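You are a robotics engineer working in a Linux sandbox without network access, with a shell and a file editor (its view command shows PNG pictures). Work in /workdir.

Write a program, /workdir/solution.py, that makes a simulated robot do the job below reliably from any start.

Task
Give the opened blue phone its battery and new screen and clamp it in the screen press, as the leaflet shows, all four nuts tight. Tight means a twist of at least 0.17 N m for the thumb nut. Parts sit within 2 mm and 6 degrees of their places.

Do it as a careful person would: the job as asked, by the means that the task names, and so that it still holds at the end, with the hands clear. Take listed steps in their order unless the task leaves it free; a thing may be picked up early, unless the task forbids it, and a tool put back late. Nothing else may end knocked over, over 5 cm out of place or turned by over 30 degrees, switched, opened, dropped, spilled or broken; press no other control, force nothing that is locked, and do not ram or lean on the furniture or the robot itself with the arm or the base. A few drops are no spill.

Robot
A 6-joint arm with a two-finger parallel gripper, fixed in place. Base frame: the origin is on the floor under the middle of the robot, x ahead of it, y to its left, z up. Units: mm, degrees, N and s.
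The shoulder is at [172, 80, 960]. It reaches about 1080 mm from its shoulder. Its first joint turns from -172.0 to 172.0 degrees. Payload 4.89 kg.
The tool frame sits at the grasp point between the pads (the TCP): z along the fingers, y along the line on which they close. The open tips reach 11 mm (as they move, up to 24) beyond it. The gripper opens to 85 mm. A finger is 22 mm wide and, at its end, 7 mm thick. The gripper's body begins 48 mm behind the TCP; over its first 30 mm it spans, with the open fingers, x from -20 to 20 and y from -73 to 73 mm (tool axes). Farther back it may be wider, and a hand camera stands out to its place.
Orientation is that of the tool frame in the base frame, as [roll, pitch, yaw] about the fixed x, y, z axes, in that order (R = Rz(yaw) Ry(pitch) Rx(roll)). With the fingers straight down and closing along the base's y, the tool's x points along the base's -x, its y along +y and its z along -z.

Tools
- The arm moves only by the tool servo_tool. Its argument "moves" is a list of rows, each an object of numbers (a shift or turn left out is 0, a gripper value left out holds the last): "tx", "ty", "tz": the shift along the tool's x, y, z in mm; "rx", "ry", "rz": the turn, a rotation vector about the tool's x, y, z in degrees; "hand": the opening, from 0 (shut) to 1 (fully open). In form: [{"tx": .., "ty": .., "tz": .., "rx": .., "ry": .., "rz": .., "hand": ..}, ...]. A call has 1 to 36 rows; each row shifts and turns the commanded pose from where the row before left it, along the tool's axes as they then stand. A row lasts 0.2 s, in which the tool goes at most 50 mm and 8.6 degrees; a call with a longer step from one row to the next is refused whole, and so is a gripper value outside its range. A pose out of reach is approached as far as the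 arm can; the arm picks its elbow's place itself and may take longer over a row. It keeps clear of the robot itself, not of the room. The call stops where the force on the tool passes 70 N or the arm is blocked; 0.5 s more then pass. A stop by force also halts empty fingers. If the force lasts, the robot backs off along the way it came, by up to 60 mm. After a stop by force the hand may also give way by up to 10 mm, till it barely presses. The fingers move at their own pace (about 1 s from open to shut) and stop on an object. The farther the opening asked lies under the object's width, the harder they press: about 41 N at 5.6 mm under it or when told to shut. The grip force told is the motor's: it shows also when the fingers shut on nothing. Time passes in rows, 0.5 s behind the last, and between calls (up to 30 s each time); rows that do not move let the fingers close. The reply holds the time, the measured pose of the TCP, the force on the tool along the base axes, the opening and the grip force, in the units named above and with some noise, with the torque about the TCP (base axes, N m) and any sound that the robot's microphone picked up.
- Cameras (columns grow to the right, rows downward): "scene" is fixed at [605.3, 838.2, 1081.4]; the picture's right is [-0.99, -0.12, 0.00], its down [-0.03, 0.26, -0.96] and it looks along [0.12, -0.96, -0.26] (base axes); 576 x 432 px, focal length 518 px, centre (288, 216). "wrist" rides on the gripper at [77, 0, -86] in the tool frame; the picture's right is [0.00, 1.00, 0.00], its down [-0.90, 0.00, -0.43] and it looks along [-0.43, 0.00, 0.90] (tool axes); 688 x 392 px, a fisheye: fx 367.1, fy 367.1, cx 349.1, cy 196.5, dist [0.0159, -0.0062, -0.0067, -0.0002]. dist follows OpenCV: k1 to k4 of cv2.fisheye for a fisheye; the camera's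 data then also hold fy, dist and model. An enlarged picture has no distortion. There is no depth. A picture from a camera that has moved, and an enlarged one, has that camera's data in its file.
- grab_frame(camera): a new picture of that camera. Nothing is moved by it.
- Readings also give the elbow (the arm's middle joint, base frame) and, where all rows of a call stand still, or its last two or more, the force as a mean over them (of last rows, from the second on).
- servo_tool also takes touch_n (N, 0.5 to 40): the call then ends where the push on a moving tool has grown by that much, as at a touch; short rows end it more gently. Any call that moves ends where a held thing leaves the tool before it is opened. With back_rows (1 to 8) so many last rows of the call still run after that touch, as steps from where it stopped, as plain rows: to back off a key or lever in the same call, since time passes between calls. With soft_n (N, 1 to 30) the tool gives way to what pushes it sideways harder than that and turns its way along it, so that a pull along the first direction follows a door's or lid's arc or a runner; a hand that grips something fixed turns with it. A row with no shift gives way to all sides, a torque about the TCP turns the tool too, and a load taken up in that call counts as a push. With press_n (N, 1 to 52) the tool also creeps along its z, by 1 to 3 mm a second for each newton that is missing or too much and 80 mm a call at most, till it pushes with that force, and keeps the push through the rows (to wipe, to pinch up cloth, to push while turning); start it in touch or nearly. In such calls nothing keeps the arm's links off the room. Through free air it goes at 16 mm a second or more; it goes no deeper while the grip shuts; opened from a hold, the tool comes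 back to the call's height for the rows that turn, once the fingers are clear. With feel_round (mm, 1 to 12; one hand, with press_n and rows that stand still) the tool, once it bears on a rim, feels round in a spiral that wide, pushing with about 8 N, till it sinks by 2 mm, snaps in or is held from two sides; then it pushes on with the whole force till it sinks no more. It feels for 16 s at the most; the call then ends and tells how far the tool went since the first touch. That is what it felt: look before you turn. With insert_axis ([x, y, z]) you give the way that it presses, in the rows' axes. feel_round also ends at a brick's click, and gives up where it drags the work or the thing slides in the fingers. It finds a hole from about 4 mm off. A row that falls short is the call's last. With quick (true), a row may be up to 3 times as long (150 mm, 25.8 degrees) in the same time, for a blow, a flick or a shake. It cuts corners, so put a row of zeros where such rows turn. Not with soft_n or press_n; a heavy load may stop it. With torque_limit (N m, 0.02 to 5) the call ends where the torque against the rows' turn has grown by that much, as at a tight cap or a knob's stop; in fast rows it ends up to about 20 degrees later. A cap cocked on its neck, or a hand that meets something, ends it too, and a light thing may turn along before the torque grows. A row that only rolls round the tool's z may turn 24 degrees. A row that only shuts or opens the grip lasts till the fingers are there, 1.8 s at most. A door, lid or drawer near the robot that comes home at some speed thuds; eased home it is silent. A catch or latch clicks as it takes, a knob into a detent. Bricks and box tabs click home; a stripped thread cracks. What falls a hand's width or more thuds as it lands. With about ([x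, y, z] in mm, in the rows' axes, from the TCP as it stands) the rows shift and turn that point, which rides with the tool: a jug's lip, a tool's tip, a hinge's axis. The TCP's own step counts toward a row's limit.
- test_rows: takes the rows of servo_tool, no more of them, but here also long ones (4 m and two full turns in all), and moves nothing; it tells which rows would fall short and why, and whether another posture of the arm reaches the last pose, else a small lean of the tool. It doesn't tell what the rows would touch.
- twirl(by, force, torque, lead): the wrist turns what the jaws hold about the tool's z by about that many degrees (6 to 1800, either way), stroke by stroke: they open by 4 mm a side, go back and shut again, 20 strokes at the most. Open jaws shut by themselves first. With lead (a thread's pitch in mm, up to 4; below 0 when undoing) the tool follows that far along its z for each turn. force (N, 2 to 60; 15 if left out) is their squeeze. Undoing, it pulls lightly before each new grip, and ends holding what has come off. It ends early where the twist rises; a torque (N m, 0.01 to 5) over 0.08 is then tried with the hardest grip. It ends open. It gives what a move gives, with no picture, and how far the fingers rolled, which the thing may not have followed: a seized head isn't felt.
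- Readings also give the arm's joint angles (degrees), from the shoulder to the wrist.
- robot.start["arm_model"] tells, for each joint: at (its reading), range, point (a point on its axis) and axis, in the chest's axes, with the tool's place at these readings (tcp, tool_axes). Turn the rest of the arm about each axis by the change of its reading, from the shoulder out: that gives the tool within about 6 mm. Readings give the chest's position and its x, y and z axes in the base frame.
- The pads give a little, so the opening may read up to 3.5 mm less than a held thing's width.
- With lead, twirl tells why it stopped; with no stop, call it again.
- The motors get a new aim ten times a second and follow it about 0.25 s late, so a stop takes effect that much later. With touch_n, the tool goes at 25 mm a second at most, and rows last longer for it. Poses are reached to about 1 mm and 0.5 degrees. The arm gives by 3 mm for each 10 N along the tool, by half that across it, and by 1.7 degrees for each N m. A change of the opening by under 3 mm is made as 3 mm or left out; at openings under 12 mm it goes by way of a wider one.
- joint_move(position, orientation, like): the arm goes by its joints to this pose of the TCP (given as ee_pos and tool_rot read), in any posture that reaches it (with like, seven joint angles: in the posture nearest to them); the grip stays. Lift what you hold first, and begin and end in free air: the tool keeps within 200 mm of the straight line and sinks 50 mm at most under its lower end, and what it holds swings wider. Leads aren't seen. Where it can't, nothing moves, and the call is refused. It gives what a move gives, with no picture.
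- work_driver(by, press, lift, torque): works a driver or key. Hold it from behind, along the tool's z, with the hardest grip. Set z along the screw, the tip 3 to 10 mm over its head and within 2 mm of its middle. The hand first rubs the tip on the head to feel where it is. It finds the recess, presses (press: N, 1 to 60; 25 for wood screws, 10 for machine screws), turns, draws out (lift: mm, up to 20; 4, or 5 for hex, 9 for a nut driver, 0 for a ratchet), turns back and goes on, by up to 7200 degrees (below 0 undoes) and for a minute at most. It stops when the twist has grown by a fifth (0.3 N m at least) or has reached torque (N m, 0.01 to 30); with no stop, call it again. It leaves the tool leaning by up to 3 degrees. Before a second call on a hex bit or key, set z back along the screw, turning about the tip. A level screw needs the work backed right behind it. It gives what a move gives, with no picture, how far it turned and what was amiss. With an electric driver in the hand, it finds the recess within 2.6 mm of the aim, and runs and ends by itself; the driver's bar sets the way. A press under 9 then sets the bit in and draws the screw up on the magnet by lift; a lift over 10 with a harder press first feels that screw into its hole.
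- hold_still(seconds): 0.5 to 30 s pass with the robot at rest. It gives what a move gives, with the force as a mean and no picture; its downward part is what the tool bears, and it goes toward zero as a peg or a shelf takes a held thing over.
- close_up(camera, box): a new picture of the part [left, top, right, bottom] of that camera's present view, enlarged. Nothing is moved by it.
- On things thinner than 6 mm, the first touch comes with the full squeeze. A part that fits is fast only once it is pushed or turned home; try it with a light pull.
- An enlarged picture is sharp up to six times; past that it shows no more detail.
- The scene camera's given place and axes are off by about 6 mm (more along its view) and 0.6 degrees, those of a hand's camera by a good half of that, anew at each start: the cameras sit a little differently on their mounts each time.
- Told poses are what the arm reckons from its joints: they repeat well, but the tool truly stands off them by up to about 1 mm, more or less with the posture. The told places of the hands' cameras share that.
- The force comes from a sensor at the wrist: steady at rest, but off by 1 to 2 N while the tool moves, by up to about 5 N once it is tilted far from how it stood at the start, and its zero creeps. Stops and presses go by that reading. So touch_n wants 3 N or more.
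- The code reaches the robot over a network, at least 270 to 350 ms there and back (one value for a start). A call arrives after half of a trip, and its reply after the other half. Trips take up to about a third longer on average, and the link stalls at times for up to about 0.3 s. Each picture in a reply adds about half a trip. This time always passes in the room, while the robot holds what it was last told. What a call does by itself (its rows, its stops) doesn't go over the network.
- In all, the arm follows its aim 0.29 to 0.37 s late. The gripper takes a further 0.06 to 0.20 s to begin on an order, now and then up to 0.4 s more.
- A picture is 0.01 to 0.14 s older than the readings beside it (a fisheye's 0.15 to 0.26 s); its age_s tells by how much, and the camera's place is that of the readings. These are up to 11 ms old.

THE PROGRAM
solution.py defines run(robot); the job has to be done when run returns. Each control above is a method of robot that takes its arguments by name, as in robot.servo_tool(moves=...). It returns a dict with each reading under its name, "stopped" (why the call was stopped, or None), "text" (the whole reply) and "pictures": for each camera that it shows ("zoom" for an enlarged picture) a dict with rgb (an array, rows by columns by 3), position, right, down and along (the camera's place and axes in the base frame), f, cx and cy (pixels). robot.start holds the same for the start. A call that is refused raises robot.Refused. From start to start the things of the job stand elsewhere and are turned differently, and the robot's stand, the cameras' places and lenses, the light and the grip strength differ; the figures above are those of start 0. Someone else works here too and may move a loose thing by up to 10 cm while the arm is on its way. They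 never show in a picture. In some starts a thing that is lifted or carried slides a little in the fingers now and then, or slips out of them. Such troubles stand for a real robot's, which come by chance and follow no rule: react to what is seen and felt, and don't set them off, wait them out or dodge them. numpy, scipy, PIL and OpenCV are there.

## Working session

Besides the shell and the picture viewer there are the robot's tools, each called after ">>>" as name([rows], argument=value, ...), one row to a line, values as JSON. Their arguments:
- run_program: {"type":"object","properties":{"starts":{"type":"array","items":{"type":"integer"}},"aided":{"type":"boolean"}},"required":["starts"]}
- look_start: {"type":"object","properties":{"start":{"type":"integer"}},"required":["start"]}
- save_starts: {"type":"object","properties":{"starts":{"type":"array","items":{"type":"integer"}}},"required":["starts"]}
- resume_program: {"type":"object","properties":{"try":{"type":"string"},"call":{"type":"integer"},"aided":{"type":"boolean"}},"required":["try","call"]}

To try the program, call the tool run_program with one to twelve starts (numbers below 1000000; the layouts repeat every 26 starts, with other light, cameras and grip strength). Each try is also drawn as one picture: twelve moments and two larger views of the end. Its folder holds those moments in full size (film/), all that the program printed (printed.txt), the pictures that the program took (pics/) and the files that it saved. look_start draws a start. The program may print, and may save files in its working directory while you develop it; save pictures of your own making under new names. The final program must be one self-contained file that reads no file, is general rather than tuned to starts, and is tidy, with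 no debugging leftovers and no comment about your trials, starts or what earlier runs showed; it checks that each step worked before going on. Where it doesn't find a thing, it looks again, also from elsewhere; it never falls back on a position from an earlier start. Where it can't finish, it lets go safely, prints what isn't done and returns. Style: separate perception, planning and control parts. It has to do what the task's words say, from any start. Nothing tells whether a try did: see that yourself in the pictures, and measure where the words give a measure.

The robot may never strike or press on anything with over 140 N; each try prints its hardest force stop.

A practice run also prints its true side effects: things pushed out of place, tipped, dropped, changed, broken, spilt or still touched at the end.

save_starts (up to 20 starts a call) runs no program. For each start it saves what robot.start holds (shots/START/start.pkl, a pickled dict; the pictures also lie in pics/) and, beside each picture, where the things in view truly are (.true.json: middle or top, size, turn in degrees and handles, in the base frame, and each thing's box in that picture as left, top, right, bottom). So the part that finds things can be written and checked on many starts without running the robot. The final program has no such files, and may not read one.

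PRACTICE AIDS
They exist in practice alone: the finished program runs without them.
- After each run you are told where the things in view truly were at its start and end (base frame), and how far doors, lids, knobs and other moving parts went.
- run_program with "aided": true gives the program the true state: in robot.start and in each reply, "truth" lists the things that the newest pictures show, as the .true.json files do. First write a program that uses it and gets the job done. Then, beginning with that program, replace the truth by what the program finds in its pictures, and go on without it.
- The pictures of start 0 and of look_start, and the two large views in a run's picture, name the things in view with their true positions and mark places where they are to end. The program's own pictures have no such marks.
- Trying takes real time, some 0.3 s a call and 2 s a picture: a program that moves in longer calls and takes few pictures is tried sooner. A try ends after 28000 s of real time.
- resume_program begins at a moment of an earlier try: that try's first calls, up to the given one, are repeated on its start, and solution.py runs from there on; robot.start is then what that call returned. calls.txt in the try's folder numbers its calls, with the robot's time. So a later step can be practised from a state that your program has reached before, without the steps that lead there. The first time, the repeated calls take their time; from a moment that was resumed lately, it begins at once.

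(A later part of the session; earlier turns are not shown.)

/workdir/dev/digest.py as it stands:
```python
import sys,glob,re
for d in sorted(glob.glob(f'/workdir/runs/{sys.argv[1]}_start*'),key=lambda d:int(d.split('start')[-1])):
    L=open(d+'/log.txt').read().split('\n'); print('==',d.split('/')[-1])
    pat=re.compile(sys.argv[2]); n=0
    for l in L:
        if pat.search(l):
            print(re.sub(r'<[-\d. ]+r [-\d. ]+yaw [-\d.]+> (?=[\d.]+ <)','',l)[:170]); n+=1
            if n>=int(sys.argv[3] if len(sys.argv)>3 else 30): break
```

```bash
cd /workdir; python dev/digest.py 024 'TROUBLE|Stopped|clamped|END|Trace|Error|  ! ' 60 | grep -v "the push\|touch" | cut -c1-200
```

```text
== 024_start28
[40s]   ! stopped in row 8: the force on the tool changed by as much as was asked; the commanded pose now lies on the row's line, as far along as the tool got
[155s]   ! stopped in row 17: the force on the tool changed by as much as was asked; the commanded pose now lies on the row's line, as far along as the tool got
[233s]   ! stopped in row 14: the force on the tool changed by as much as was asked; the commanded pose now lies on the row's line, as far along as the tool got
[282s]   ! stopped in row 11: the force on the tool changed by as much as was asked; the commanded pose now lies on the row's line, as far along as the tool got
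[309s]   ! stopped in row 3: the held thing left the tool; the commanded pose is now the measured one
[309s] TROUBLE Trouble('the part slipped out of the fingers')
[377s]   ! stopped in row 7: the force on the tool changed by as much as was asked; the commanded pose now lies on the row's line, as far along as the tool got
[377s] TROUBLE Trouble('the fingers met something beside the flat battery')
[438s]   ! stopped in row 8: the force on the tool changed by as much as was asked; the commanded pose now lies on the row's line, as far along as the tool got
[438s] TROUBLE Trouble('the fingers met something beside the flat battery')
[498s]   ! stopped in row 5: the force on the tool changed by as much as was asked; the commanded pose now lies on the row's line, as far along as the tool got
[498s] TROUBLE Trouble('the fingers met something beside the flat battery')
[568s]   ! stopped in row 8: the force on the tool changed by as much as was asked; the commanded pose now lies on the row's line, as far along as the tool got
[568s] TROUBLE Trouble('the fingers met something beside the flat battery')
[632s]   ! stopped in row 6: the force on the tool changed by as much as was asked; the commanded pose now lies on the row's line, as far along as the tool got
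[632s] TROUBLE Trouble('the fingers met something beside the flat battery')
[694s]   ! stopped in row 9: the force on the tool changed by as much as was asked; the commanded pose now lies on the row's line, as far along as the tool got
[694s] TROUBLE Trouble('the fingers met something beside the flat battery')
[765s]   ! stopped in row 7: the force on the tool changed by as much as was asked; the commanded pose now lies on the row's line, as far along as the tool got
[765s] TROUBLE Trouble('the fingers met something beside the flat battery')
Stopped because the fingers met something beside the flat battery. Not done: putting in the flat battery, putting in the new screen, putting in the top pad, putting in th
[770s] END real 1099.88 cpu 215.8 at 20:34:40
== 024_start32
[42s]   ! stopped in row 9: the force on the tool changed by as much as was asked; the commanded pose now lies on the row's line, as far along as the tool got
[162s]   ! stopped in row 7: the force on the tool changed by as much as was asked; the commanded pose now lies on the row's line, as far along as the tool got
[523s]   ! stopped in row 16: the force on the tool changed by as much as was asked; the commanded pose now lies on the row's line, as far along as the tool got
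[723s]   ! stopped in row 17: the force on the tool changed by as much as was asked; the commanded pose now lies on the row's line, as far along as the tool got
[933s]   ! stopped in row 4: the force on the tool changed by as much as was asked; the commanded pose now lies on the row's line, as far along as the tool got
[1056s]   ! stopped in row 4: the force on the tool changed by as much as was asked; the commanded pose now lies on the row's line, as far along as the tool got
[1175s]   ! stopped in row 16: the force on the tool changed by as much as was asked; the commanded pose now lies on the row's line, as far along as the tool got
[1211s]   ! stopped in row 4: the force on the tool changed by as much as was asked; the commanded pose now lies on the row's line, as far along as the tool got
The phone is clamped in the press.
[1778s] END real 3045.17 cpu 82.85 at 21:06:42
== 024_start33
[50s]   ! stopped in row 8: the force on the tool changed by as much as was asked; the commanded pose now lies on the row's line, as far along as the tool got
[192s] TROUBLE Trouble('the thick pad is no longer under the hand')
[277s]   ! stopped in row 5: the force on the tool changed by as much as was asked; the commanded pose now lies on the row's line, as far along as the tool got
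[304s]   ! stopped in row 14: the force on the tool changed by as much as was asked; the commanded pose now lies on the row's line, as far along as the tool got
[425s]   ! stopped in row 11: the held thing left the tool; the commanded pose is now the measured one
[425s] TROUBLE Trouble('the part slipped out of the fingers')
[641s]   ! stopped in row 10: the force on the tool changed by as much as was asked; the commanded pose now lies on the row's line, as far along as the tool got
[671s]   ! stopped in row 6: the held thing left the tool; the commanded pose is now the measured one
[671s] TROUBLE Trouble('the part slipped out of the fingers')
[766s]   ! stopped in row 4: the force on the tool changed by as much as was asked; the commanded pose now lies on the row's line, as far along as the tool got
[874s]   ! stopped in row 4: the force on the tool changed by as much as was asked; the commanded pose now lies on the row's line, as far along as the tool got
[982s]   ! stopped in row 4: the force on the tool changed by as much as was asked; the commanded pose now lies on the row's line, as far along as the tool got
[1083s]   ! stopped in row 5: the held thing left the tool; the commanded pose is now the measured one
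[1083s] TROUBLE Trouble('the part slipped out of the fingers')
The phone is clamped in the press.
[1573s] END real 2717.46 cpu 114.04 at 21:01:13
== 024_start34
[42s]   ! stopped in row 8: the force on the tool changed by as much as was asked; the commanded pose now lies on the row's line, as far along as the tool got
[535s]   ! stopped in row 16: the force on the tool changed by as much as was asked; the commanded pose now lies on the row's line, as far along as the tool got
[604s]   ! stopped in row 4: the force on the tool changed by as much as was asked; the commanded pose now lies on the row's line, as far along as the tool got
[710s]   ! stopped in row 4: the force on the tool changed by as much as was asked; the commanded pose now lies on the row's line, as far along as the tool got
[829s]   ! stopped in row 4: the force on the tool changed by as much as was asked; the commanded pose now lies on the row's line, as far along as the tool got
[939s]   ! stopped in row 4: the force on the tool changed by as much as was asked; the commanded pose now lies on the row's line, as far along as the tool got
The phone is clamped in the press.
[1824s] END real 3391.21 cpu 54.47 at 21:12:26
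== 024_start37
[40s]   ! stopped in row 8: the force on the tool changed by as much as was asked; the commanded pose now lies on the row's line, as far along as the tool got
[152s]   ! stopped in row 16: the force on the tool changed by as much as was asked; the commanded pose now lies on the row's line, as far along as the tool got
[189s]   ! stopped in row 5: the force on the tool changed by as much as was asked; the commanded pose now lies on the row's line, as far along as the tool got
[236s]   ! stopped in row 16: the force on the tool changed by as much as was asked; the commanded pose now lies on the row's line, as far along as the tool got
[303s]   ! stopped in row 11: the force on the tool changed by as much as was asked; the commanded pose now lies on the row's line, as far along as the tool got
[444s]   ! stopped in row 16: the force on the tool changed by as much as was asked; the commanded pose now lies on the row's line, as far along as the tool got
[678s]   ! stopped in row 4: the force on the tool changed by as much as was asked; the commanded pose now lies on the row's line, as far along as the tool got
[782s]   ! stopped in row 16: the force on the tool changed by as much as was asked; the commanded pose now lies on the row's line, as far along as the tool got
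[808s]   ! stopped in row 4: the force on the tool changed by as much as was asked; the commanded pose now lies on the row's line, as far along as the tool got
[917s]   ! stopped in row 17: the force on the tool changed by as much as was asked; the commanded pose now lies on the row's line, as far along as the tool got
[947s]   ! stopped in row 4: the force on the tool changed by as much as was asked; the commanded pose now lies on the row's line, as far along as the tool got
The phone is clamped in the press.
[1280s] END real 2151.84 cpu 48.11 at 20:51:46
== 024_start38
[39s]   ! stopped in row 9: the force on the tool changed by as much as was asked; the commanded pose now lies on the row's line, as far along as the tool got
[236s]   ! stopped in row 17: the force on the tool changed by as much as was asked; the commanded pose now lies on the row's line, as far along as the tool got
[254s]   ! stopped in row 7: the held thing left the tool; the commanded pose is now the measured one
[254s] TROUBLE Trouble('the part slipped out of the fingers')
[321s]   ! stopped in row 11: the force on the tool changed by as much as was asked; the commanded pose now lies on the row's line, as far along as the tool got
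[346s]   ! stopped in row 11: the held thing left the tool; the commanded pose is now the measured one
[346s] TROUBLE Trouble('the part slipped out of the fingers')
[406s]   ! stopped in row 7: the force on the tool changed by as much as was asked; the commanded pose now lies on the row's line, as far along as the tool got
[406s] TROUBLE Trouble('the fingers met something beside the flat battery')
[465s]   ! stopped in row 9: the force on the tool changed by as much as was asked; the commanded pose now lies on the row's line, as far along as the tool got
[660s]   ! stopped in row 4: the held thing left the tool; the commanded pose is now the measured one
[660s] TROUBLE Trouble('the part slipped out of the fingers')
[830s]   ! stopped in row 7: the force on the tool changed by as much as was asked; the commanded pose now lies on the row's line, as far along as the tool got
[834s]   ! stopped in row 3: the force on the tool changed by as much as was asked; the commanded pose now lies on the row's line, as far along as the tool got
[852s]   ! stopped in row 7: the force on the tool changed by as much as was asked; the commanded pose now lies on the row's line, as far along as the tool got
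[857s]   ! stopped in row 2: the force on the tool changed by as much as was asked; the commanded pose now lies on the row's line, as far along as the tool got
[876s]   ! stopped in row 7: the force on the tool changed by as much as was asked; the commanded pose now lies on the row's line, as far along as the tool got
[887s] TROUBLE Trouble('the top pad does not go home')
[898s]   ! stopped in row 16: the force on the tool changed by as much as was asked; the commanded pose now lies on the row's line, as far along as the tool got
[956s]   ! stopped in row 7: the force on the tool changed by as much as was asked; the commanded pose now lies on the row's line, as far along as the tool got
[961s]   ! stopped in row 3: the force on the tool changed by as much as was asked; the commanded pose now lies on the row's line, as far along as the tool got
[978s]   ! stopped in row 7: the force on the tool changed by as much as was asked; the commanded pose now lies on the row's line, as far along as the tool got
[984s]   ! stopped in row 3: the force on the tool changed by as much as was asked; the commanded pose now lies on the row's line, as far along as the tool got
[1000s]   ! stopped in row 7: the force on the tool changed by as much as was asked; the commanded pose now lies on the row's line, as far along as the tool got
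[1005s]   ! stopped in row 2: the force on the tool changed by as much as was asked; the commanded pose now lies on the row's line, as far along as the tool got
[1010s]   ! stopped in row 2: the force on the tool changed by as much as was asked; the commanded pose now lies on the row's line, as far along as the tool got
[1013s] TROUBLE Trouble('the top pad does not go home')
[1024s]   ! stopped in row 17: the force on the tool changed by as much as was asked; the commanded pose now lies on the row's line, as far along as the tool got
[1082s]   ! stopped in row 7: the force on the tool changed by as much as was asked; the commanded pose now lies on the row's line, as far along as the tool got
[1087s]   ! stopped in row 3: the force on the tool changed by as much as was asked; the commanded pose now lies on the row's line, as far along as the tool got
[1104s]   ! stopped in row 7: the force on the tool changed by as much as was asked; the commanded pose now lies on the row's line, as far along as the tool got
[1109s]   ! stopped in row 3: the force on the tool changed by as much as was asked; the commanded pose now lies on the row's line, as far along as the tool got
[1131s]   ! stopped in row 7: the force on the tool changed by as much as was asked; the commanded pose now lies on the row's line, as far along as the tool got
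[1136s]   ! stopped in row 3: the force on the tool changed by as much as was asked; the commanded pose now lies on the row's line, as far along as the tool got
[1143s] TROUBLE Trouble('the top pad does not go home')
[1153s]   ! stopped in row 16: the force on the tool changed by as much as was asked; the commanded pose now lies on the row's line, as far along as the tool got
[1211s]   ! stopped in row 7: the force on the tool changed by as much as was asked; the commanded pose now lies on the row's line, as far along as the tool got
[1216s]   ! stopped in row 3: the force on the tool changed by as much as was asked; the commanded pose now lies on the row's line, as far along as the tool got
[1233s]   ! stopped in row 7: the force on the tool changed by as much as was asked; the commanded pose now lies on the row's line, as far along as the tool got
[1255s]   ! stopped in row 7: the force on the tool changed by as much as was asked; the commanded pose now lies on the row's line, as far along as the tool got
[1266s] TROUBLE Trouble('the top pad does not go home')
[1277s]   ! stopped in row 17: the force on the tool changed by as much as was asked; the commanded pose now lies on the row's line, as far along as the tool got
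[1336s]   ! stopped in row 7: the force on the tool changed by as much as was asked; the commanded pose now lies on the row's line, as far along as the tool got
[1341s]   ! stopped in row 3: the force on the tool changed by as much as was asked; the commanded pose now lies on the row's line, as far along as the tool got
[1368s]   ! stopped in row 7: the force on the tool changed by as much as was asked; the commanded pose now lies on the row's line, as far along as the tool got
[1373s]   ! stopped in row 3: the force on the tool changed by as much as was asked; the commanded pose now lies on the row's line, as far along as the tool got
[1377s]   ! stopped in row 2: the force on the tool changed by as much as was asked; the commanded pose now lies on the row's line, as far along as the tool got
[1398s]   ! stopped in row 7: the force on the tool changed by as much as was asked; the commanded pose now lies on the row's line, as far along as the tool got
[1403s]   ! stopped in row 3: the force on the tool changed by as much as was asked; the commanded pose now lies on the row's line, as far along as the tool got
[1411s] TROUBLE Trouble('the top pad does not go home')
[1422s]   ! stopped in row 17: the force on the tool changed by as much as was asked; the commanded pose now lies on the row's line, as far along as the tool got
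[1488s]   ! stopped in row 7: the force on the tool changed by as much as was asked; the commanded pose now lies on the row's line, as far along as the tool got
[1492s]   ! stopped in row 3: the force on the tool changed by as much as was asked; the commanded pose now lies on the row's line, as far along as the tool got
[1510s]   ! stopped in row 7: the force on the tool changed by as much as was asked; the commanded pose now lies on the row's line, as far along as the tool got
[1515s]   ! stopped in row 3: the force on the tool changed by as much as was asked; the commanded pose now lies on the row's line, as far along as the tool got
[1542s]   ! stopped in row 7: the force on the tool changed by as much as was asked; the commanded pose now lies on the row's line, as far along as the tool got
[1547s]   ! stopped in row 3: the force on the tool changed by as much as was asked; the commanded pose now lies on the row's line, as far along as the tool got
[1554s] TROUBLE Trouble('the top pad does not go home')
[1565s]   ! stopped in row 17: the force on the tool changed by as much as was asked; the commanded pose now lies on the row's line, as far along as the tool got
[1626s]   ! stopped in row 7: the force on the tool changed by as much as was asked; the commanded pose now lies on the row's line, as far along as the tool got
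== 024_start40
[41s]   ! stopped in row 8: the force on the tool changed by as much as was asked; the commanded pose now lies on the row's line, as far along as the tool got
[233s]   ! stopped in row 11: the force on the tool changed by as much as was asked; the commanded pose now lies on the row's line, as far along as the tool got
[533s]   ! stopped in row 16: the force on the tool changed by as much as was asked; the commanded pose now lies on the row's line, as far along as the tool got
[598s]   ! stopped in row 4: the force on the tool changed by as much as was asked; the commanded pose now lies on the row's line, as far along as the tool got
[708s]   ! stopped in row 4: the force on the tool changed by as much as was asked; the commanded pose now lies on the row's line, as far along as the tool got
[814s]   ! stopped in row 16: the force on the tool changed by as much as was asked; the commanded pose now lies on the row's line, as far along as the tool got
[844s]   ! stopped in row 4: the force on the tool changed by as much as was asked; the commanded pose now lies on the row's line, as far along as the tool got
[951s]   ! stopped in row 17: the force on the tool changed by as much as was asked; the commanded pose now lies on the row's line, as far along as the tool got
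The phone is clamped in the press.
[1277s] END real 1944.62 cpu 58.18 at 20:48:47
== 024_start43
[40s]   ! stopped in row 9: the force on the tool changed by as much as was asked; the commanded pose now lies on the row's line, as far along as the tool got
[194s]   ! stopped in row 14: the force on the tool changed by as much as was asked; the commanded pose now lies on the row's line, as far along as the tool got
[539s]   ! stopped in row 4: the force on the tool changed by as much as was asked; the commanded pose now lies on the row's line, as far along as the tool got
[641s]   ! stopped in row 4: the force on the tool changed by as much as was asked; the commanded pose now lies on the row's line, as far along as the tool got
[754s]   ! stopped in row 4: the force on the tool changed by as much as was asked; the commanded pose now lies on the row's line, as far along as the tool got
[759s]   ! stopped in row 2: the force on the tool changed by as much as was asked; the commanded pose now lies on the row's line, as far along as the tool got
[867s]   ! stopped in row 4: the force on the tool changed by as much as was asked; the commanded pose now lies on the row's line, as far along as the tool got
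The phone is clamped in the press.
[1325s] END real 2181.3 cpu 42.85 at 20:52:40
== 024_start44
[42s]   ! stopped in row 9: the force on the tool changed by as much as was asked; the commanded pose now lies on the row's line, as far along as the tool got
[133s]   ! stopped in row 7: the force on the tool changed by as much as was asked; the commanded pose now lies on the row's line, as far along as the tool got
[169s]   ! stopped in row 17: the force on the tool changed by as much as was asked; the commanded pose now lies on the row's line, as far along as the tool got
[440s]   ! stopped in row 7: the held thing left the tool; the commanded pose is now the measured one
[440s] TROUBLE Trouble('the part slipped out of the fingers')
[527s]   ! stopped in row 11: the held thing left the tool; the commanded pose is now the measured one
[527s] TROUBLE Trouble('the part slipped out of the fingers')
[590s] TROUBLE Trouble('the clamp bar is not between the fingers')
[642s] TROUBLE Trouble('the clamp bar is no longer under the hand')
[693s] TROUBLE Trouble('the clamp bar is no longer under the hand')
[757s] TROUBLE Trouble('the clamp bar is not between the fingers')
[816s] TROUBLE Trouble('the clamp bar is no longer under the hand')
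[874s] TROUBLE Trouble('the clamp bar is not between the fingers')
[938s] TROUBLE Trouble('the clamp bar is not between the fingers')
Stopped because the clamp bar is not between the fingers. Not done: putting in the clamp bar, putting in the clamp bar, putting in the thumb nut, putting in the thumb nut
[944s] END real 1220.9 cpu 167.46 at 20:37:09
== 024_start47
[42s]   ! stopped in row 9: the force on the tool changed by as much as was asked; the commanded pose now lies on the row's line, as far along as the tool got
[159s]   ! stopped in row 16: the force on the tool changed by as much as was asked; the commanded pose now lies on the row's line, as far along as the tool got
[234s]   ! stopped in row 14: the force on the tool changed by as much as was asked; the commanded pose now lies on the row's line, as far along as the tool got
[279s]   ! stopped in row 11: the force on the tool changed by as much as was asked; the commanded pose now lies on the row's line, as far along as the tool got
[561s]   ! stopped in row 4: the force on the tool changed by as much as was asked; the commanded pose now lies on the row's line, as far along as the tool got
[677s]   ! stopped in row 4: the force on the tool changed by as much as was asked; the commanded pose now lies on the row's line, as far along as the tool got
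[682s]   ! stopped in row 3: the force on the tool changed by as much as was asked; the commanded pose now lies on the row's line, as far along as the tool got
[698s]   ! stopped in row 4: the force on the tool changed by as much as was asked; the commanded pose now lies on the row's line, as far along as the tool got
[703s]   ! stopped in row 2: the force on the tool changed by as much as was asked; the commanded pose now lies on the row's line, as far along as the tool got
[703s] TROUBLE Trouble('a move was refused: row 1 steps farther than a row can; nothing moved')
[844s] TROUBLE Trouble('the thumb nut is no longer under the hand')
[901s]   ! stopped in row 17: the force on the tool changed by as much as was asked; the commanded pose now lies on the row's line, as far along as the tool got
[927s]   ! stopped in row 4: the force on the tool changed by as much as was asked; the commanded pose now lies on the row's line, as far along as the tool got
[1037s]   ! stopped in row 16: the force on the tool changed by as much as was asked; the commanded pose now lies on the row's line, as far along as the tool got
[1070s]   ! stopped in row 4: the force on the tool changed by as much as was asked; the commanded pose now lies on the row's line, as far along as the tool got
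The phone is clamped in the press.
[2118s] END real 3392.15 cpu 71.76 at 21:12:49
== 024_start48
[41s]   ! stopped in row 8: the force on the tool changed by as much as was asked; the commanded pose now lies on the row's line, as far along as the tool got
[97s] TROUBLE Trouble('the end stop is no longer under the hand')
[167s]   ! stopped in row 17: the force on the tool changed by as much as was asked; the commanded pose now lies on the row's line, as far along as the tool got
[237s]   ! stopped in row 16: the force on the tool changed by as much as was asked; the commanded pose now lies on the row's line, as far along as the tool got
[306s]   ! stopped in row 17: the force on the tool changed by as much as was asked; the commanded pose now lies on the row's line, as far along as the tool got
[525s]   ! stopped in row 9: the held thing left the tool; the commanded pose is now the measured one
[525s] TROUBLE Trouble('the part slipped out of the fingers')
[576s]   ! stopped in row 9: the force on the tool changed by as much as was asked; the commanded pose now lies on the row's line, as far along as the tool got
[576s] TROUBLE Trouble('the hand met something over the top pad')
[651s]   ! stopped in row 17: the force on the tool changed by as much as was asked; the commanded pose now lies on the row's line, as far along as the tool got
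[681s]   ! stopped in row 7: the force on the tool changed by as much as was asked; the commanded pose now lies on the row's line, as far along as the tool got
[723s]   ! stopped in row 17: the force on the tool changed by as much as was asked; the commanded pose now lies on the row's line, as far along as the tool got
[820s]   ! stopped in row 16: the force on the tool changed by as much as was asked; the commanded pose now lies on the row's line, as far along as the tool got
[850s]   ! stopped in row 10: the force on the tool changed by as much as was asked; the commanded pose now lies on the row's line, as far along as the tool got
[886s]   ! stopped in row 4: the force on the tool changed by as much as was asked; the commanded pose now lies on the row's line, as far along as the tool got
[993s]   ! stopped in row 4: the force on the tool changed by as much as was asked; the commanded pose now lies on the row's line, as far along as the tool got
[1101s]   ! stopped in row 4: the force on the tool changed by as much as was asked; the commanded pose now lies on the row's line, as far along as the tool got
[1206s]   ! stopped in row 4: the force on the tool changed by as much as was asked; the commanded pose now lies on the row's line, as far along as the tool got
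The phone is clamped in the press.
[1674s] END real 2561.91 cpu 119.67 at 20:59:26
== 024_start50
[41s]   ! stopped in row 8: the force on the tool changed by as much as was asked; the commanded pose now lies on the row's line, as far along as the tool got
[153s]   ! stopped in row 17: the force on the tool changed by as much as was asked; the commanded pose now lies on the row's line, as far along as the tool got
[220s]   ! stopped in row 16: the force on the tool changed by as much as was asked; the commanded pose now lies on the row's line, as far along as the tool got
[279s]   ! stopped in row 24: the held thing left the tool; the commanded pose is now the measured one
[279s] TROUBLE Trouble('the part slipped out of the fingers')
[398s] TROUBLE Trouble('the opened phone is not where it was')
[522s] TROUBLE Trouble('the opened phone is not where it was')
[619s] TROUBLE Trouble('no opened phone was found')
[762s] TROUBLE Trouble('the opened phone is not where it was')
[888s] TROUBLE Trouble('the opened phone is not where it was')
[980s] TROUBLE Trouble('no opened phone was found')
[1089s] TROUBLE Trouble('no opened phone was found')
Stopped because no opened phone was found. Not done: putting in the opened phone, putting in the flat battery, putting in the new screen, putting in the top pad, putting 
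[1119s] END real 1581.73 cpu 474.92 at 20:43:14
```

```bash
cd /workdir; for s in 28 33 38 44 48 50; do echo "== $s"; grep -v "force on the tool changed" runs/024_start$s/log.txt | grep -B5 -A4 "slipped out" | cut -c1-230 | sed 's/; the commanded.*//' ; done
```

```text
== 28
[293s] free <-0.23 0.95 -1.69 r -0.2 -0.1 yaw 0.17> 0.93 1.01
[293s] plan fit flat battery (89.99999999999999, array([0., 0., 0.])) [ 0.    0.   20.23] 8 0
[300s] v36 see flat battery <643.53 290.23 758.60 r 0.0 0.0 yaw -88.72> 0.85 <-0.03 -0.22 0.23 r 0.0 0.0 yaw 0.28>
[308s] gripped 36.0 21.1 [0.4 0.  0.1]
[309s]   ! stopped in row 3: the held thing left the tool
[309s] TROUBLE Trouble('the part slipped out of the fingers')
[330s] stock [('clamp bar', 1.03, array([ 707., -264.,  752.])), ('new screen', 1.02, array([644., 204., 757.])), ('press plate', 0.98, array([856., 270., 750.])), ('clamp bar', 0.96, array([ 955., -291.,  752.])), ('thumb nut', 0
[350s] searched [(0.88, <643.48 273.23 748.79 r 12.9 9.6 yaw -88.62>), (0.88, <643.55 273.32 748.11 r 12.7 8.0 yaw -88.56>), (0.88, <643.41 273.16 749.40 r 13.4 10.6 yaw -88.61>), (0.69, <639.56 269.93 770.56 r -0.7 22.0 yaw -90.3
[350s] stock [('clamp bar', 1.03, array([ 707., -264.,  752.])), ('new screen', 1.02, array([644., 204., 757.])), ('press plate', 0.98, array([856., 270., 750.])), ('clamp bar', 0.96, array([ 955., -291.,  752.])), ('thumb nut', 0
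[358s] v43 see flat battery <645.23 274.35 749.20 r 12.8 9.8 yaw -90.25> 0.62 <-1.14 1.78 0.07 r 0.0 -0.0 yaw -1.58>
== 33
[410s] free <-0.00 0.06 -0.34 r 0.2 -0.0 yaw 0.00> 0.98 1.08
[410s] plan fit new screen (89.99999999999999, array([0., 0., 0.])) [ 0.    0.   17.96] 8 0
[417s] v49 see new screen <641.37 -301.51 756.38 r -0.0 -0.0 yaw -118.51> 0.96 <-0.03 -0.03 -0.08 r 0.0 0.0 yaw 0.02>
[421s] gripped 53.6 21.1 [ 0.  -0.1  0.7]
[425s]   ! stopped in row 11: the held thing left the tool
[425s] TROUBLE Trouble('the part slipped out of the fingers')
[446s] stock [('clamp bar', 1.03, array([ 305., -557.,  752.])), ('clamp bar', 1.02, array([ 395., -443.,  752.])), ('thumb nut', 0.99, array([ 358., -716.,  756.])), ('press plate', 0.98, array([ 848., -372.,  750.])), ('thumb nu
[463s] searched [(1.05, <595.66 -470.68 753.63 r -13.4 -1.0 yaw -115.75>), (0.92, <595.59 -470.63 753.67 r -1.2 11.7 yaw 64.17>), (1.05, <595.65 -470.67 753.70 r -13.5 -1.0 yaw -115.74>), (0.5, <832.01 -377.19 763.25 r -0.0 -0.0 y
[463s] stock [('new screen', 1.05, array([ 596., -471.,  754.])), ('clamp bar', 1.03, array([ 305., -557.,  752.])), ('clamp bar', 1.02, array([ 395., -443.,  752.])), ('thumb nut', 0.99, array([ 358., -716.,  756.])), ('press pla
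[473s] v56 see new screen <596.16 -470.72 753.81 r -13.5 -1.0 yaw -115.71> 0.97 <-0.16 0.46 0.18 r -0.0 0.0 yaw 0.03>
--
[655s] free <-0.06 -0.05 -0.03 r 0.2 -0.9 yaw -0.07> 0.97 1.06
[655s] plan fit clamp bar (89.99999999999999, array([0., 0., 0.])) [ 0.    0.   16.19] 8 0
[664s] v80 see clamp bar <305.90 -557.30 752.28 r 0.0 0.0 yaw 124.71> 0.96 <-0.10 -0.08 -0.00 r 0.0 0.0 yaw 0.00>
[669s] gripped 16.1 35.1 [-0.2  0.   0.9]
[671s]   ! stopped in row 6: the held thing left the tool
[671s] TROUBLE Trouble('the part slipped out of the fingers')
[694s] stock [('clamp bar', 1.04, array([ 295., -544.,  752.])), ('thumb nut', 1.02, array([ 358., -715.,  756.])), ('thumb nut', 1.0, array([ 401., -642.,  756.])), ('thumb nut', 0.96, array([ 550., -707.,  756.])), ('thumb nut',
[706s] v86 see clamp bar <294.95 -543.54 752.29 r 0.0 0.0 yaw 126.83> 0.95 <0.04 -0.45 0.01 r 0.0 0.0 yaw -0.03>
[706s] free <-0.07 -0.06 -0.04 r 0.3 -1.0 yaw -0.09> 0.97 1.06
[706s] plan fit clamp bar (89.99999999999999, array([0., 0., 0.])) [ 0.    0.   16.19] 8 0
--
[1069s] free <-0.12 0.12 0.53 r 0.6 -0.5 yaw -0.00> 0.89 1.02
[1069s] plan fit thumb nut (-75.00000000000003, array([0., 0., 0.])) [ 0.    0.   13.72] 8 0
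[1076s] v107 see thumb nut <550.50 -707.17 756.33 r 0.0 0.0 yaw 0.00> 0.94 <0.00 0.00 0.01 r 0.0 0.0 yaw 0.00>
[1081s] gripped 23.9 34.9 [ 0.4 -0.7  0.4]
[1083s]   ! stopped in row 5: the held thing left the tool
[1083s] TROUBLE Trouble('the part slipped out of the fingers')
[1105s] stock [('thumb nut', 0.92, array([ 542., -709.,  756.]))]
[1114s] v113 see thumb nut <542.38 -709.64 756.30 r 0.0 0.0 yaw 0.00> 0.89 <0.60 -0.27 0.01 r 0.0 0.0 yaw 0.00>
[1114s] free <-0.08 0.09 0.39 r 0.6 -0.2 yaw -0.00> 0.89 1.02
[1114s] plan fit thumb nut (-75.00000000000003, array([0., 0., 0.])) [ 0.    0.   13.72] 8 0
== 38
[240s] free <-0.03 -0.07 0.48 r -0.3 -0.2 yaw -0.02> 0.93 1.11
[240s] plan fit opened phone (89.99999999999999, array([0., 0., 0.])) [ 0.   0.  13.2] 8 0
[247s] v31 see opened phone <933.99 98.07 751.21 r 0.0 0.0 yaw -84.41> 0.93 <-0.15 -0.38 0.13 r 0.0 0.0 yaw -0.01>
[252s] gripped 57.4 30.7 [-0.9 -0.2  0.2]
[254s]   ! stopped in row 7: the held thing left the tool
[254s] TROUBLE Trouble('the part slipped out of the fingers')
[274s] stock [('clamp bar', 1.02, array([ 714., -144.,  753.])), ('clamp bar', 1.02, array([ 759., -399.,  753.])), ('new screen', 1.01, array([744., 140., 757.])), ('top pad', 1.0, array([782.,  19., 751.])), ('thumb nut', 0.97, 
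[297s] v37 see opened phone <923.25 67.05 750.75 r 0.0 0.0 yaw -85.39> 0.92 <-0.01 0.92 0.17 r 0.0 0.0 yaw -0.17>
[297s] free <-0.04 -0.06 0.34 r -0.3 -0.4 yaw -0.02> 0.92 1.07
[297s] plan fit opened phone (89.99999999999999, array([0., 0., 0.])) [ 0.   0.  13.2] 8 0
--
[330s] free <-0.23 0.47 -0.85 r -0.5 -0.3 yaw 0.02> 0.95 0.83
[330s] plan fit flat battery (89.99999999999999, array([0., 0., 0.])) [ 0.    0.   20.23] 8 0
[337s] v43 see flat battery <775.09 220.44 758.72 r -0.0 -0.0 yaw -110.71> 0.92 <-0.31 -0.16 0.21 r 0.0 0.0 yaw -0.07>
[344s] gripped 36.0 18.9 [-0.3 -0.2 -0.4]
[346s]   ! stopped in row 11: the held thing left the tool
[346s] TROUBLE Trouble('the part slipped out of the fingers')
[366s] stock [('clamp bar', 1.02, array([ 713., -144.,  753.])), ('new screen', 1.02, array([744., 140., 757.])), ('clamp bar', 1.02, array([ 759., -399.,  753.])), ('thumb nut', 0.98, array([1040.,  -86.,  757.])), ('thumb nut', 
[388s] searched [(0.83, <819.89 79.08 742.01 r 4.8 7.1 yaw -112.60>), (0.83, <819.64 79.22 743.07 r -1.0 3.1 yaw -112.69>), (0.83, <815.99 72.50 760.43 r -3.8 20.7 yaw -110.21>), (0.64, <812.95 73.01 763.10 r -1.5 12.5 yaw -111.42
[388s] stock [('clamp bar', 1.02, array([ 713., -144.,  753.])), ('new screen', 1.02, array([744., 140., 757.])), ('clamp bar', 1.02, array([ 759., -399.,  753.])), ('thumb nut', 0.98, array([1040.,  -86.,  757.])), ('thumb nut', 
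[395s] v50 see flat battery <821.70 77.09 742.93 r -1.0 3.1 yaw -112.11> 0.85 <1.17 2.73 0.00 r 0.0 -0.0 yaw 0.58>
--
[646s] placed new screen <0.42 0.10 1.67 r -2.0 -0.1 yaw -0.20> 0.98
[646s] plan fit new screen (89.99999999999999, array([0., 0., 0.])) [ 0.    0.   17.96] 8 0
[652s] v86 see new screen <877.84 -117.39 775.84 r -1.6 1.6 yaw -93.17> 0.89 <-0.40 0.12 0.25 r 0.0 0.0 yaw 0.01>
[659s] gripped 53.6 17.6 [-0.1 -0.1 -0.1]
[660s]   ! stopped in row 4: the held thing left the tool
[660s] TROUBLE Trouble('the part slipped out of the fingers')
[681s] stock [('clamp bar', 1.01, array([ 714., -144.,  753.])), ('clamp bar', 1.01, array([ 758., -398.,  753.])), ('top pad', 1.01, array([782.,  19., 751.])), ('thumb nut', 0.99, array([ 775., -295.,  757.])), ('thumb nut', 0.9
[700s] searched [(0.97, <876.96 -118.68 776.45 r -1.8 3.6 yaw -92.85>), (0.98, <876.96 -118.68 776.44 r -1.7 3.7 yaw -92.85>), (0.95, <877.08 -118.65 776.37 r -2.3 3.0 yaw -92.84>), (0.78, <872.87 -116.52 789.01 r 3.5 3.7 yaw 87.1
[700s] stock [('clamp bar', 1.01, array([ 714., -144.,  753.])), ('clamp bar', 1.01, array([ 758., -398.,  753.])), ('top pad', 1.01, array([782.,  19., 751.])), ('thumb nut', 0.99, array([ 775., -295.,  757.])), ('thumb nut', 0.9
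[709s] v93 see new screen <877.11 -118.33 776.42 r -1.7 3.7 yaw -92.81> 0.9 <-0.35 0.13 -0.02 r 0.0 -0.0 yaw 0.04>
--
[1741s] free <-0.02 0.09 -0.31 r -0.6 -0.1 yaw 0.03> 0.9 0.98
[1741s] plan fit top pad (-89.99999999999999, array([0., 0., 0.])) [ 0.   0.  13.2] 8 0
[1748s] v208 see top pad <919.67 27.31 750.71 r 0.0 0.0 yaw 96.94> 0.91 <-0.01 0.06 0.09 r 0.0 0.0 yaw -0.07>
[1753s] gripped 56.1 26.0 [-0.2  0.   2.2]
[1755s]   ! stopped in row 4: the held thing left the tool
[1755s] TROUBLE Trouble('the part slipped out of the fingers')
Stopped because the part slipped out of the fingers. Not done: putting in the top pad, putting in the press plate, putting in the clamp bar, putting in the clamp bar, putting in the thumb nut, putting in the thumb nut, putting in 
[1760s] END real 2608.18 cpu 224.82 at 21:00:15
== 44
[433s] gripped 58.0 26.5 [0.9 0.1 3.5]
[436s] v55 see press plate <933.41 108.73 829.42 r -0.6 -1.2 yaw 118.94> 0.56 <0.25 -0.63 0.30 r -1.1 -0.1 yaw -0.22>
[436s] v55 see press plate <935.31 109.41 829.27 r -0.1 -0.2 yaw 118.54> 0.52 <-0.08 -2.62 0.15 r -0.2 0.0 yaw -0.63>
[436s] v55 see press plate <932.91 108.15 830.69 r -0.1 -0.4 yaw 119.14> 0.77 <-0.01 0.09 1.56 r -0.3 -0.0 yaw -0.03>
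[440s]   ! stopped in row 7: the held thing left the tool
[440s] TROUBLE Trouble('the part slipped out of the fingers')
[462s] stock [('clamp bar', 1.01, array([ 695., -297.,  752.])), ('clamp bar', 1.0, array([ 825., -348.,  752.])), ('press plate', 0.98, array([932., 108., 750.])), ('thumb nut', 0.97, array([1046.,  -35.,  756.])), ('thumb nut', 
[475s] v61 see press plate <932.75 108.25 749.55 r 0.0 0.0 yaw 119.07> 0.96 <-0.44 -0.55 -0.25 r 0.0 0.0 yaw -0.16>
[475s] free <-0.06 0.02 -0.41 r -0.4 -0.3 yaw 0.02> 0.98 1.06
[475s] plan fit press plate (-89.99999999999999, array([0., 0., 0.])) [ 0.   0.  13.2] 8 0
--
[510s] free <-0.11 0.09 -0.25 r -0.4 -0.5 yaw 0.13> 0.96 1.06
[510s] plan fit clamp bar (-89.99999999999999, array([0., 0., 0.])) [ 0.    0.   16.19] 8 0
[519s] v67 see clamp bar <695.16 -296.19 751.83 r 0.0 0.0 yaw 142.16> 0.95 <-0.19 0.09 0.09 r 0.0 0.0 yaw -0.01>
[524s] gripped 16.0 26.7 [ 1.4 -0.6  0.7]
[527s]   ! stopped in row 11: the held thing left the tool
[527s] TROUBLE Trouble('the part slipped out of the fingers')
[548s] stock [('clamp bar', 1.0, array([ 825., -348.,  752.])), ('thumb nut', 0.99, array([ 767., -277.,  756.])), ('thumb nut', 0.98, array([1046.,  -35.,  756.])), ('thumb nut', 0.95, array([825., -10., 756.])), ('thumb nut', 0.
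[560s] searched [(1.1, <826.02 -349.02 750.45 r 0.0 0.0 yaw 2.17>), (1.09, <825.47 -348.21 751.88 r 0.0 0.0 yaw 2.16>), (1.05, <825.94 -348.97 750.55 r -0.0 -0.8 yaw 2.16>), (0.66, <756.56 -190.99 759.67 r 0.0 0.0 yaw 110.97>), (0
[560s] stock [('clamp bar', 1.1, array([ 826., -349.,  750.])), ('thumb nut', 0.99, array([ 767., -277.,  756.])), ('thumb nut', 0.98, array([1046.,  -35.,  756.])), ('thumb nut', 0.95, array([825., -10., 756.])), ('thumb nut', 0.
[568s] v74 see clamp bar <818.25 -340.25 769.69 r 1.4 -16.4 yaw 1.93> 0.71 <1.15 -7.42 0.01 r -0.0 -0.0 yaw -0.28>
== 48
[510s] free <-0.00 -0.03 0.01 r 0.1 -0.0 yaw -0.00> 0.9 1.0
[510s] plan fit top pad (-89.99999999999999, array([0., 0., 0.])) [ 0.   0.  13.2] 8 0
[517s] v61 see top pad <707.90 12.14 750.09 r 0.0 0.0 yaw 87.65> 0.88 <-0.20 0.65 0.09 r 0.0 0.0 yaw -0.06>
[522s] gripped 56.5 18.3 [-0.4  0.9  2.7]
[525s]   ! stopped in row 9: the held thing left the tool
[525s] TROUBLE Trouble('the part slipped out of the fingers')
[546s] stock [('thumb nut', 0.95, array([ 651., -343.,  756.])), ('clamp bar', 0.94, array([ 872., -437.,  752.])), ('thumb nut', 0.93, array([ 669., -183.,  756.])), ('thumb nut', 0.9, array([ 719., -241.,  756.])), ('clamp bar',
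[561s] searched [(0.78, <778.29 -29.56 760.66 r -11.8 14.0 yaw 99.63>), (0.77, <779.02 -29.31 759.64 r -11.0 13.9 yaw 99.78>), (0.78, <778.30 -29.57 760.69 r -11.8 14.0 yaw 99.64>), (0.39, <771.10 -37.11 779.48 r -10.4 13.6 yaw 99
[561s] stock [('thumb nut', 0.95, array([ 651., -343.,  756.])), ('clamp bar', 0.94, array([ 872., -437.,  752.])), ('thumb nut', 0.93, array([ 669., -183.,  756.])), ('thumb nut', 0.9, array([ 719., -241.,  756.])), ('clamp bar',
[568s] v68 see top pad <779.56 -29.63 760.46 r -11.8 14.0 yaw 99.68> 0.89 <-0.22 -1.26 -0.21 r -0.0 0.0 yaw 0.06>
== 50
[261s] free <0.01 0.04 0.49 r 0.4 0.1 yaw -0.02> 0.9 0.95
[261s] plan fit opened phone (-89.99999999999999, array([0., 0., 0.])) [ 0.   0.  13.2] 8 0
[268s] v34 see opened phone <873.63 -0.05 750.38 r 0.0 0.0 yaw 87.64> 0.92 <-0.16 -0.05 0.22 r 0.0 0.0 yaw -0.03>
[274s] gripped 57.0 33.0 [-0.5  0.2  0.8]
[279s]   ! stopped in row 24: the held thing left the tool
[279s] TROUBLE Trouble('the part slipped out of the fingers')
[304s] stock [('thumb nut', 0.97, array([ 634., -431.,  756.])), ('clamp bar', 0.94, array([ 871., -443.,  752.])), ('thumb nut', 0.94, array([ 859., -363.,  756.])), ('thumb nut', 0.92, array([ 702., -299.,  756.])), ('clamp bar'
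[328s] searched [(0.47, <857.40 -171.42 784.82 r 0.0 0.0 yaw -77.50>), (0.56, <852.43 -177.85 787.26 r 6.8 -8.6 yaw -73.89>), (0.45, <858.83 -172.98 788.07 r 20.6 9.7 yaw -75.52>), (0.44, <848.85 -169.42 809.70 r 11.3 13.0 yaw -77
[328s] stock [('thumb nut', 0.97, array([ 634., -431.,  756.])), ('clamp bar', 0.94, array([ 871., -443.,  752.])), ('thumb nut', 0.94, array([ 859., -363.,  756.])), ('thumb nut', 0.92, array([ 702., -299.,  756.])), ('clamp bar'
[336s] searched [(0.53, <861.28 -173.65 783.91 r 0.0 0.0 yaw -73.17>), (0.55, <857.25 -174.28 782.48 r 19.5 2.7 yaw -70.39>), (0.57, <854.20 -173.01 798.87 r 17.9 14.3 yaw -73.56>), (0.5, <849.25 -173.13 800.48 r 22.5 10.3 yaw -73
```

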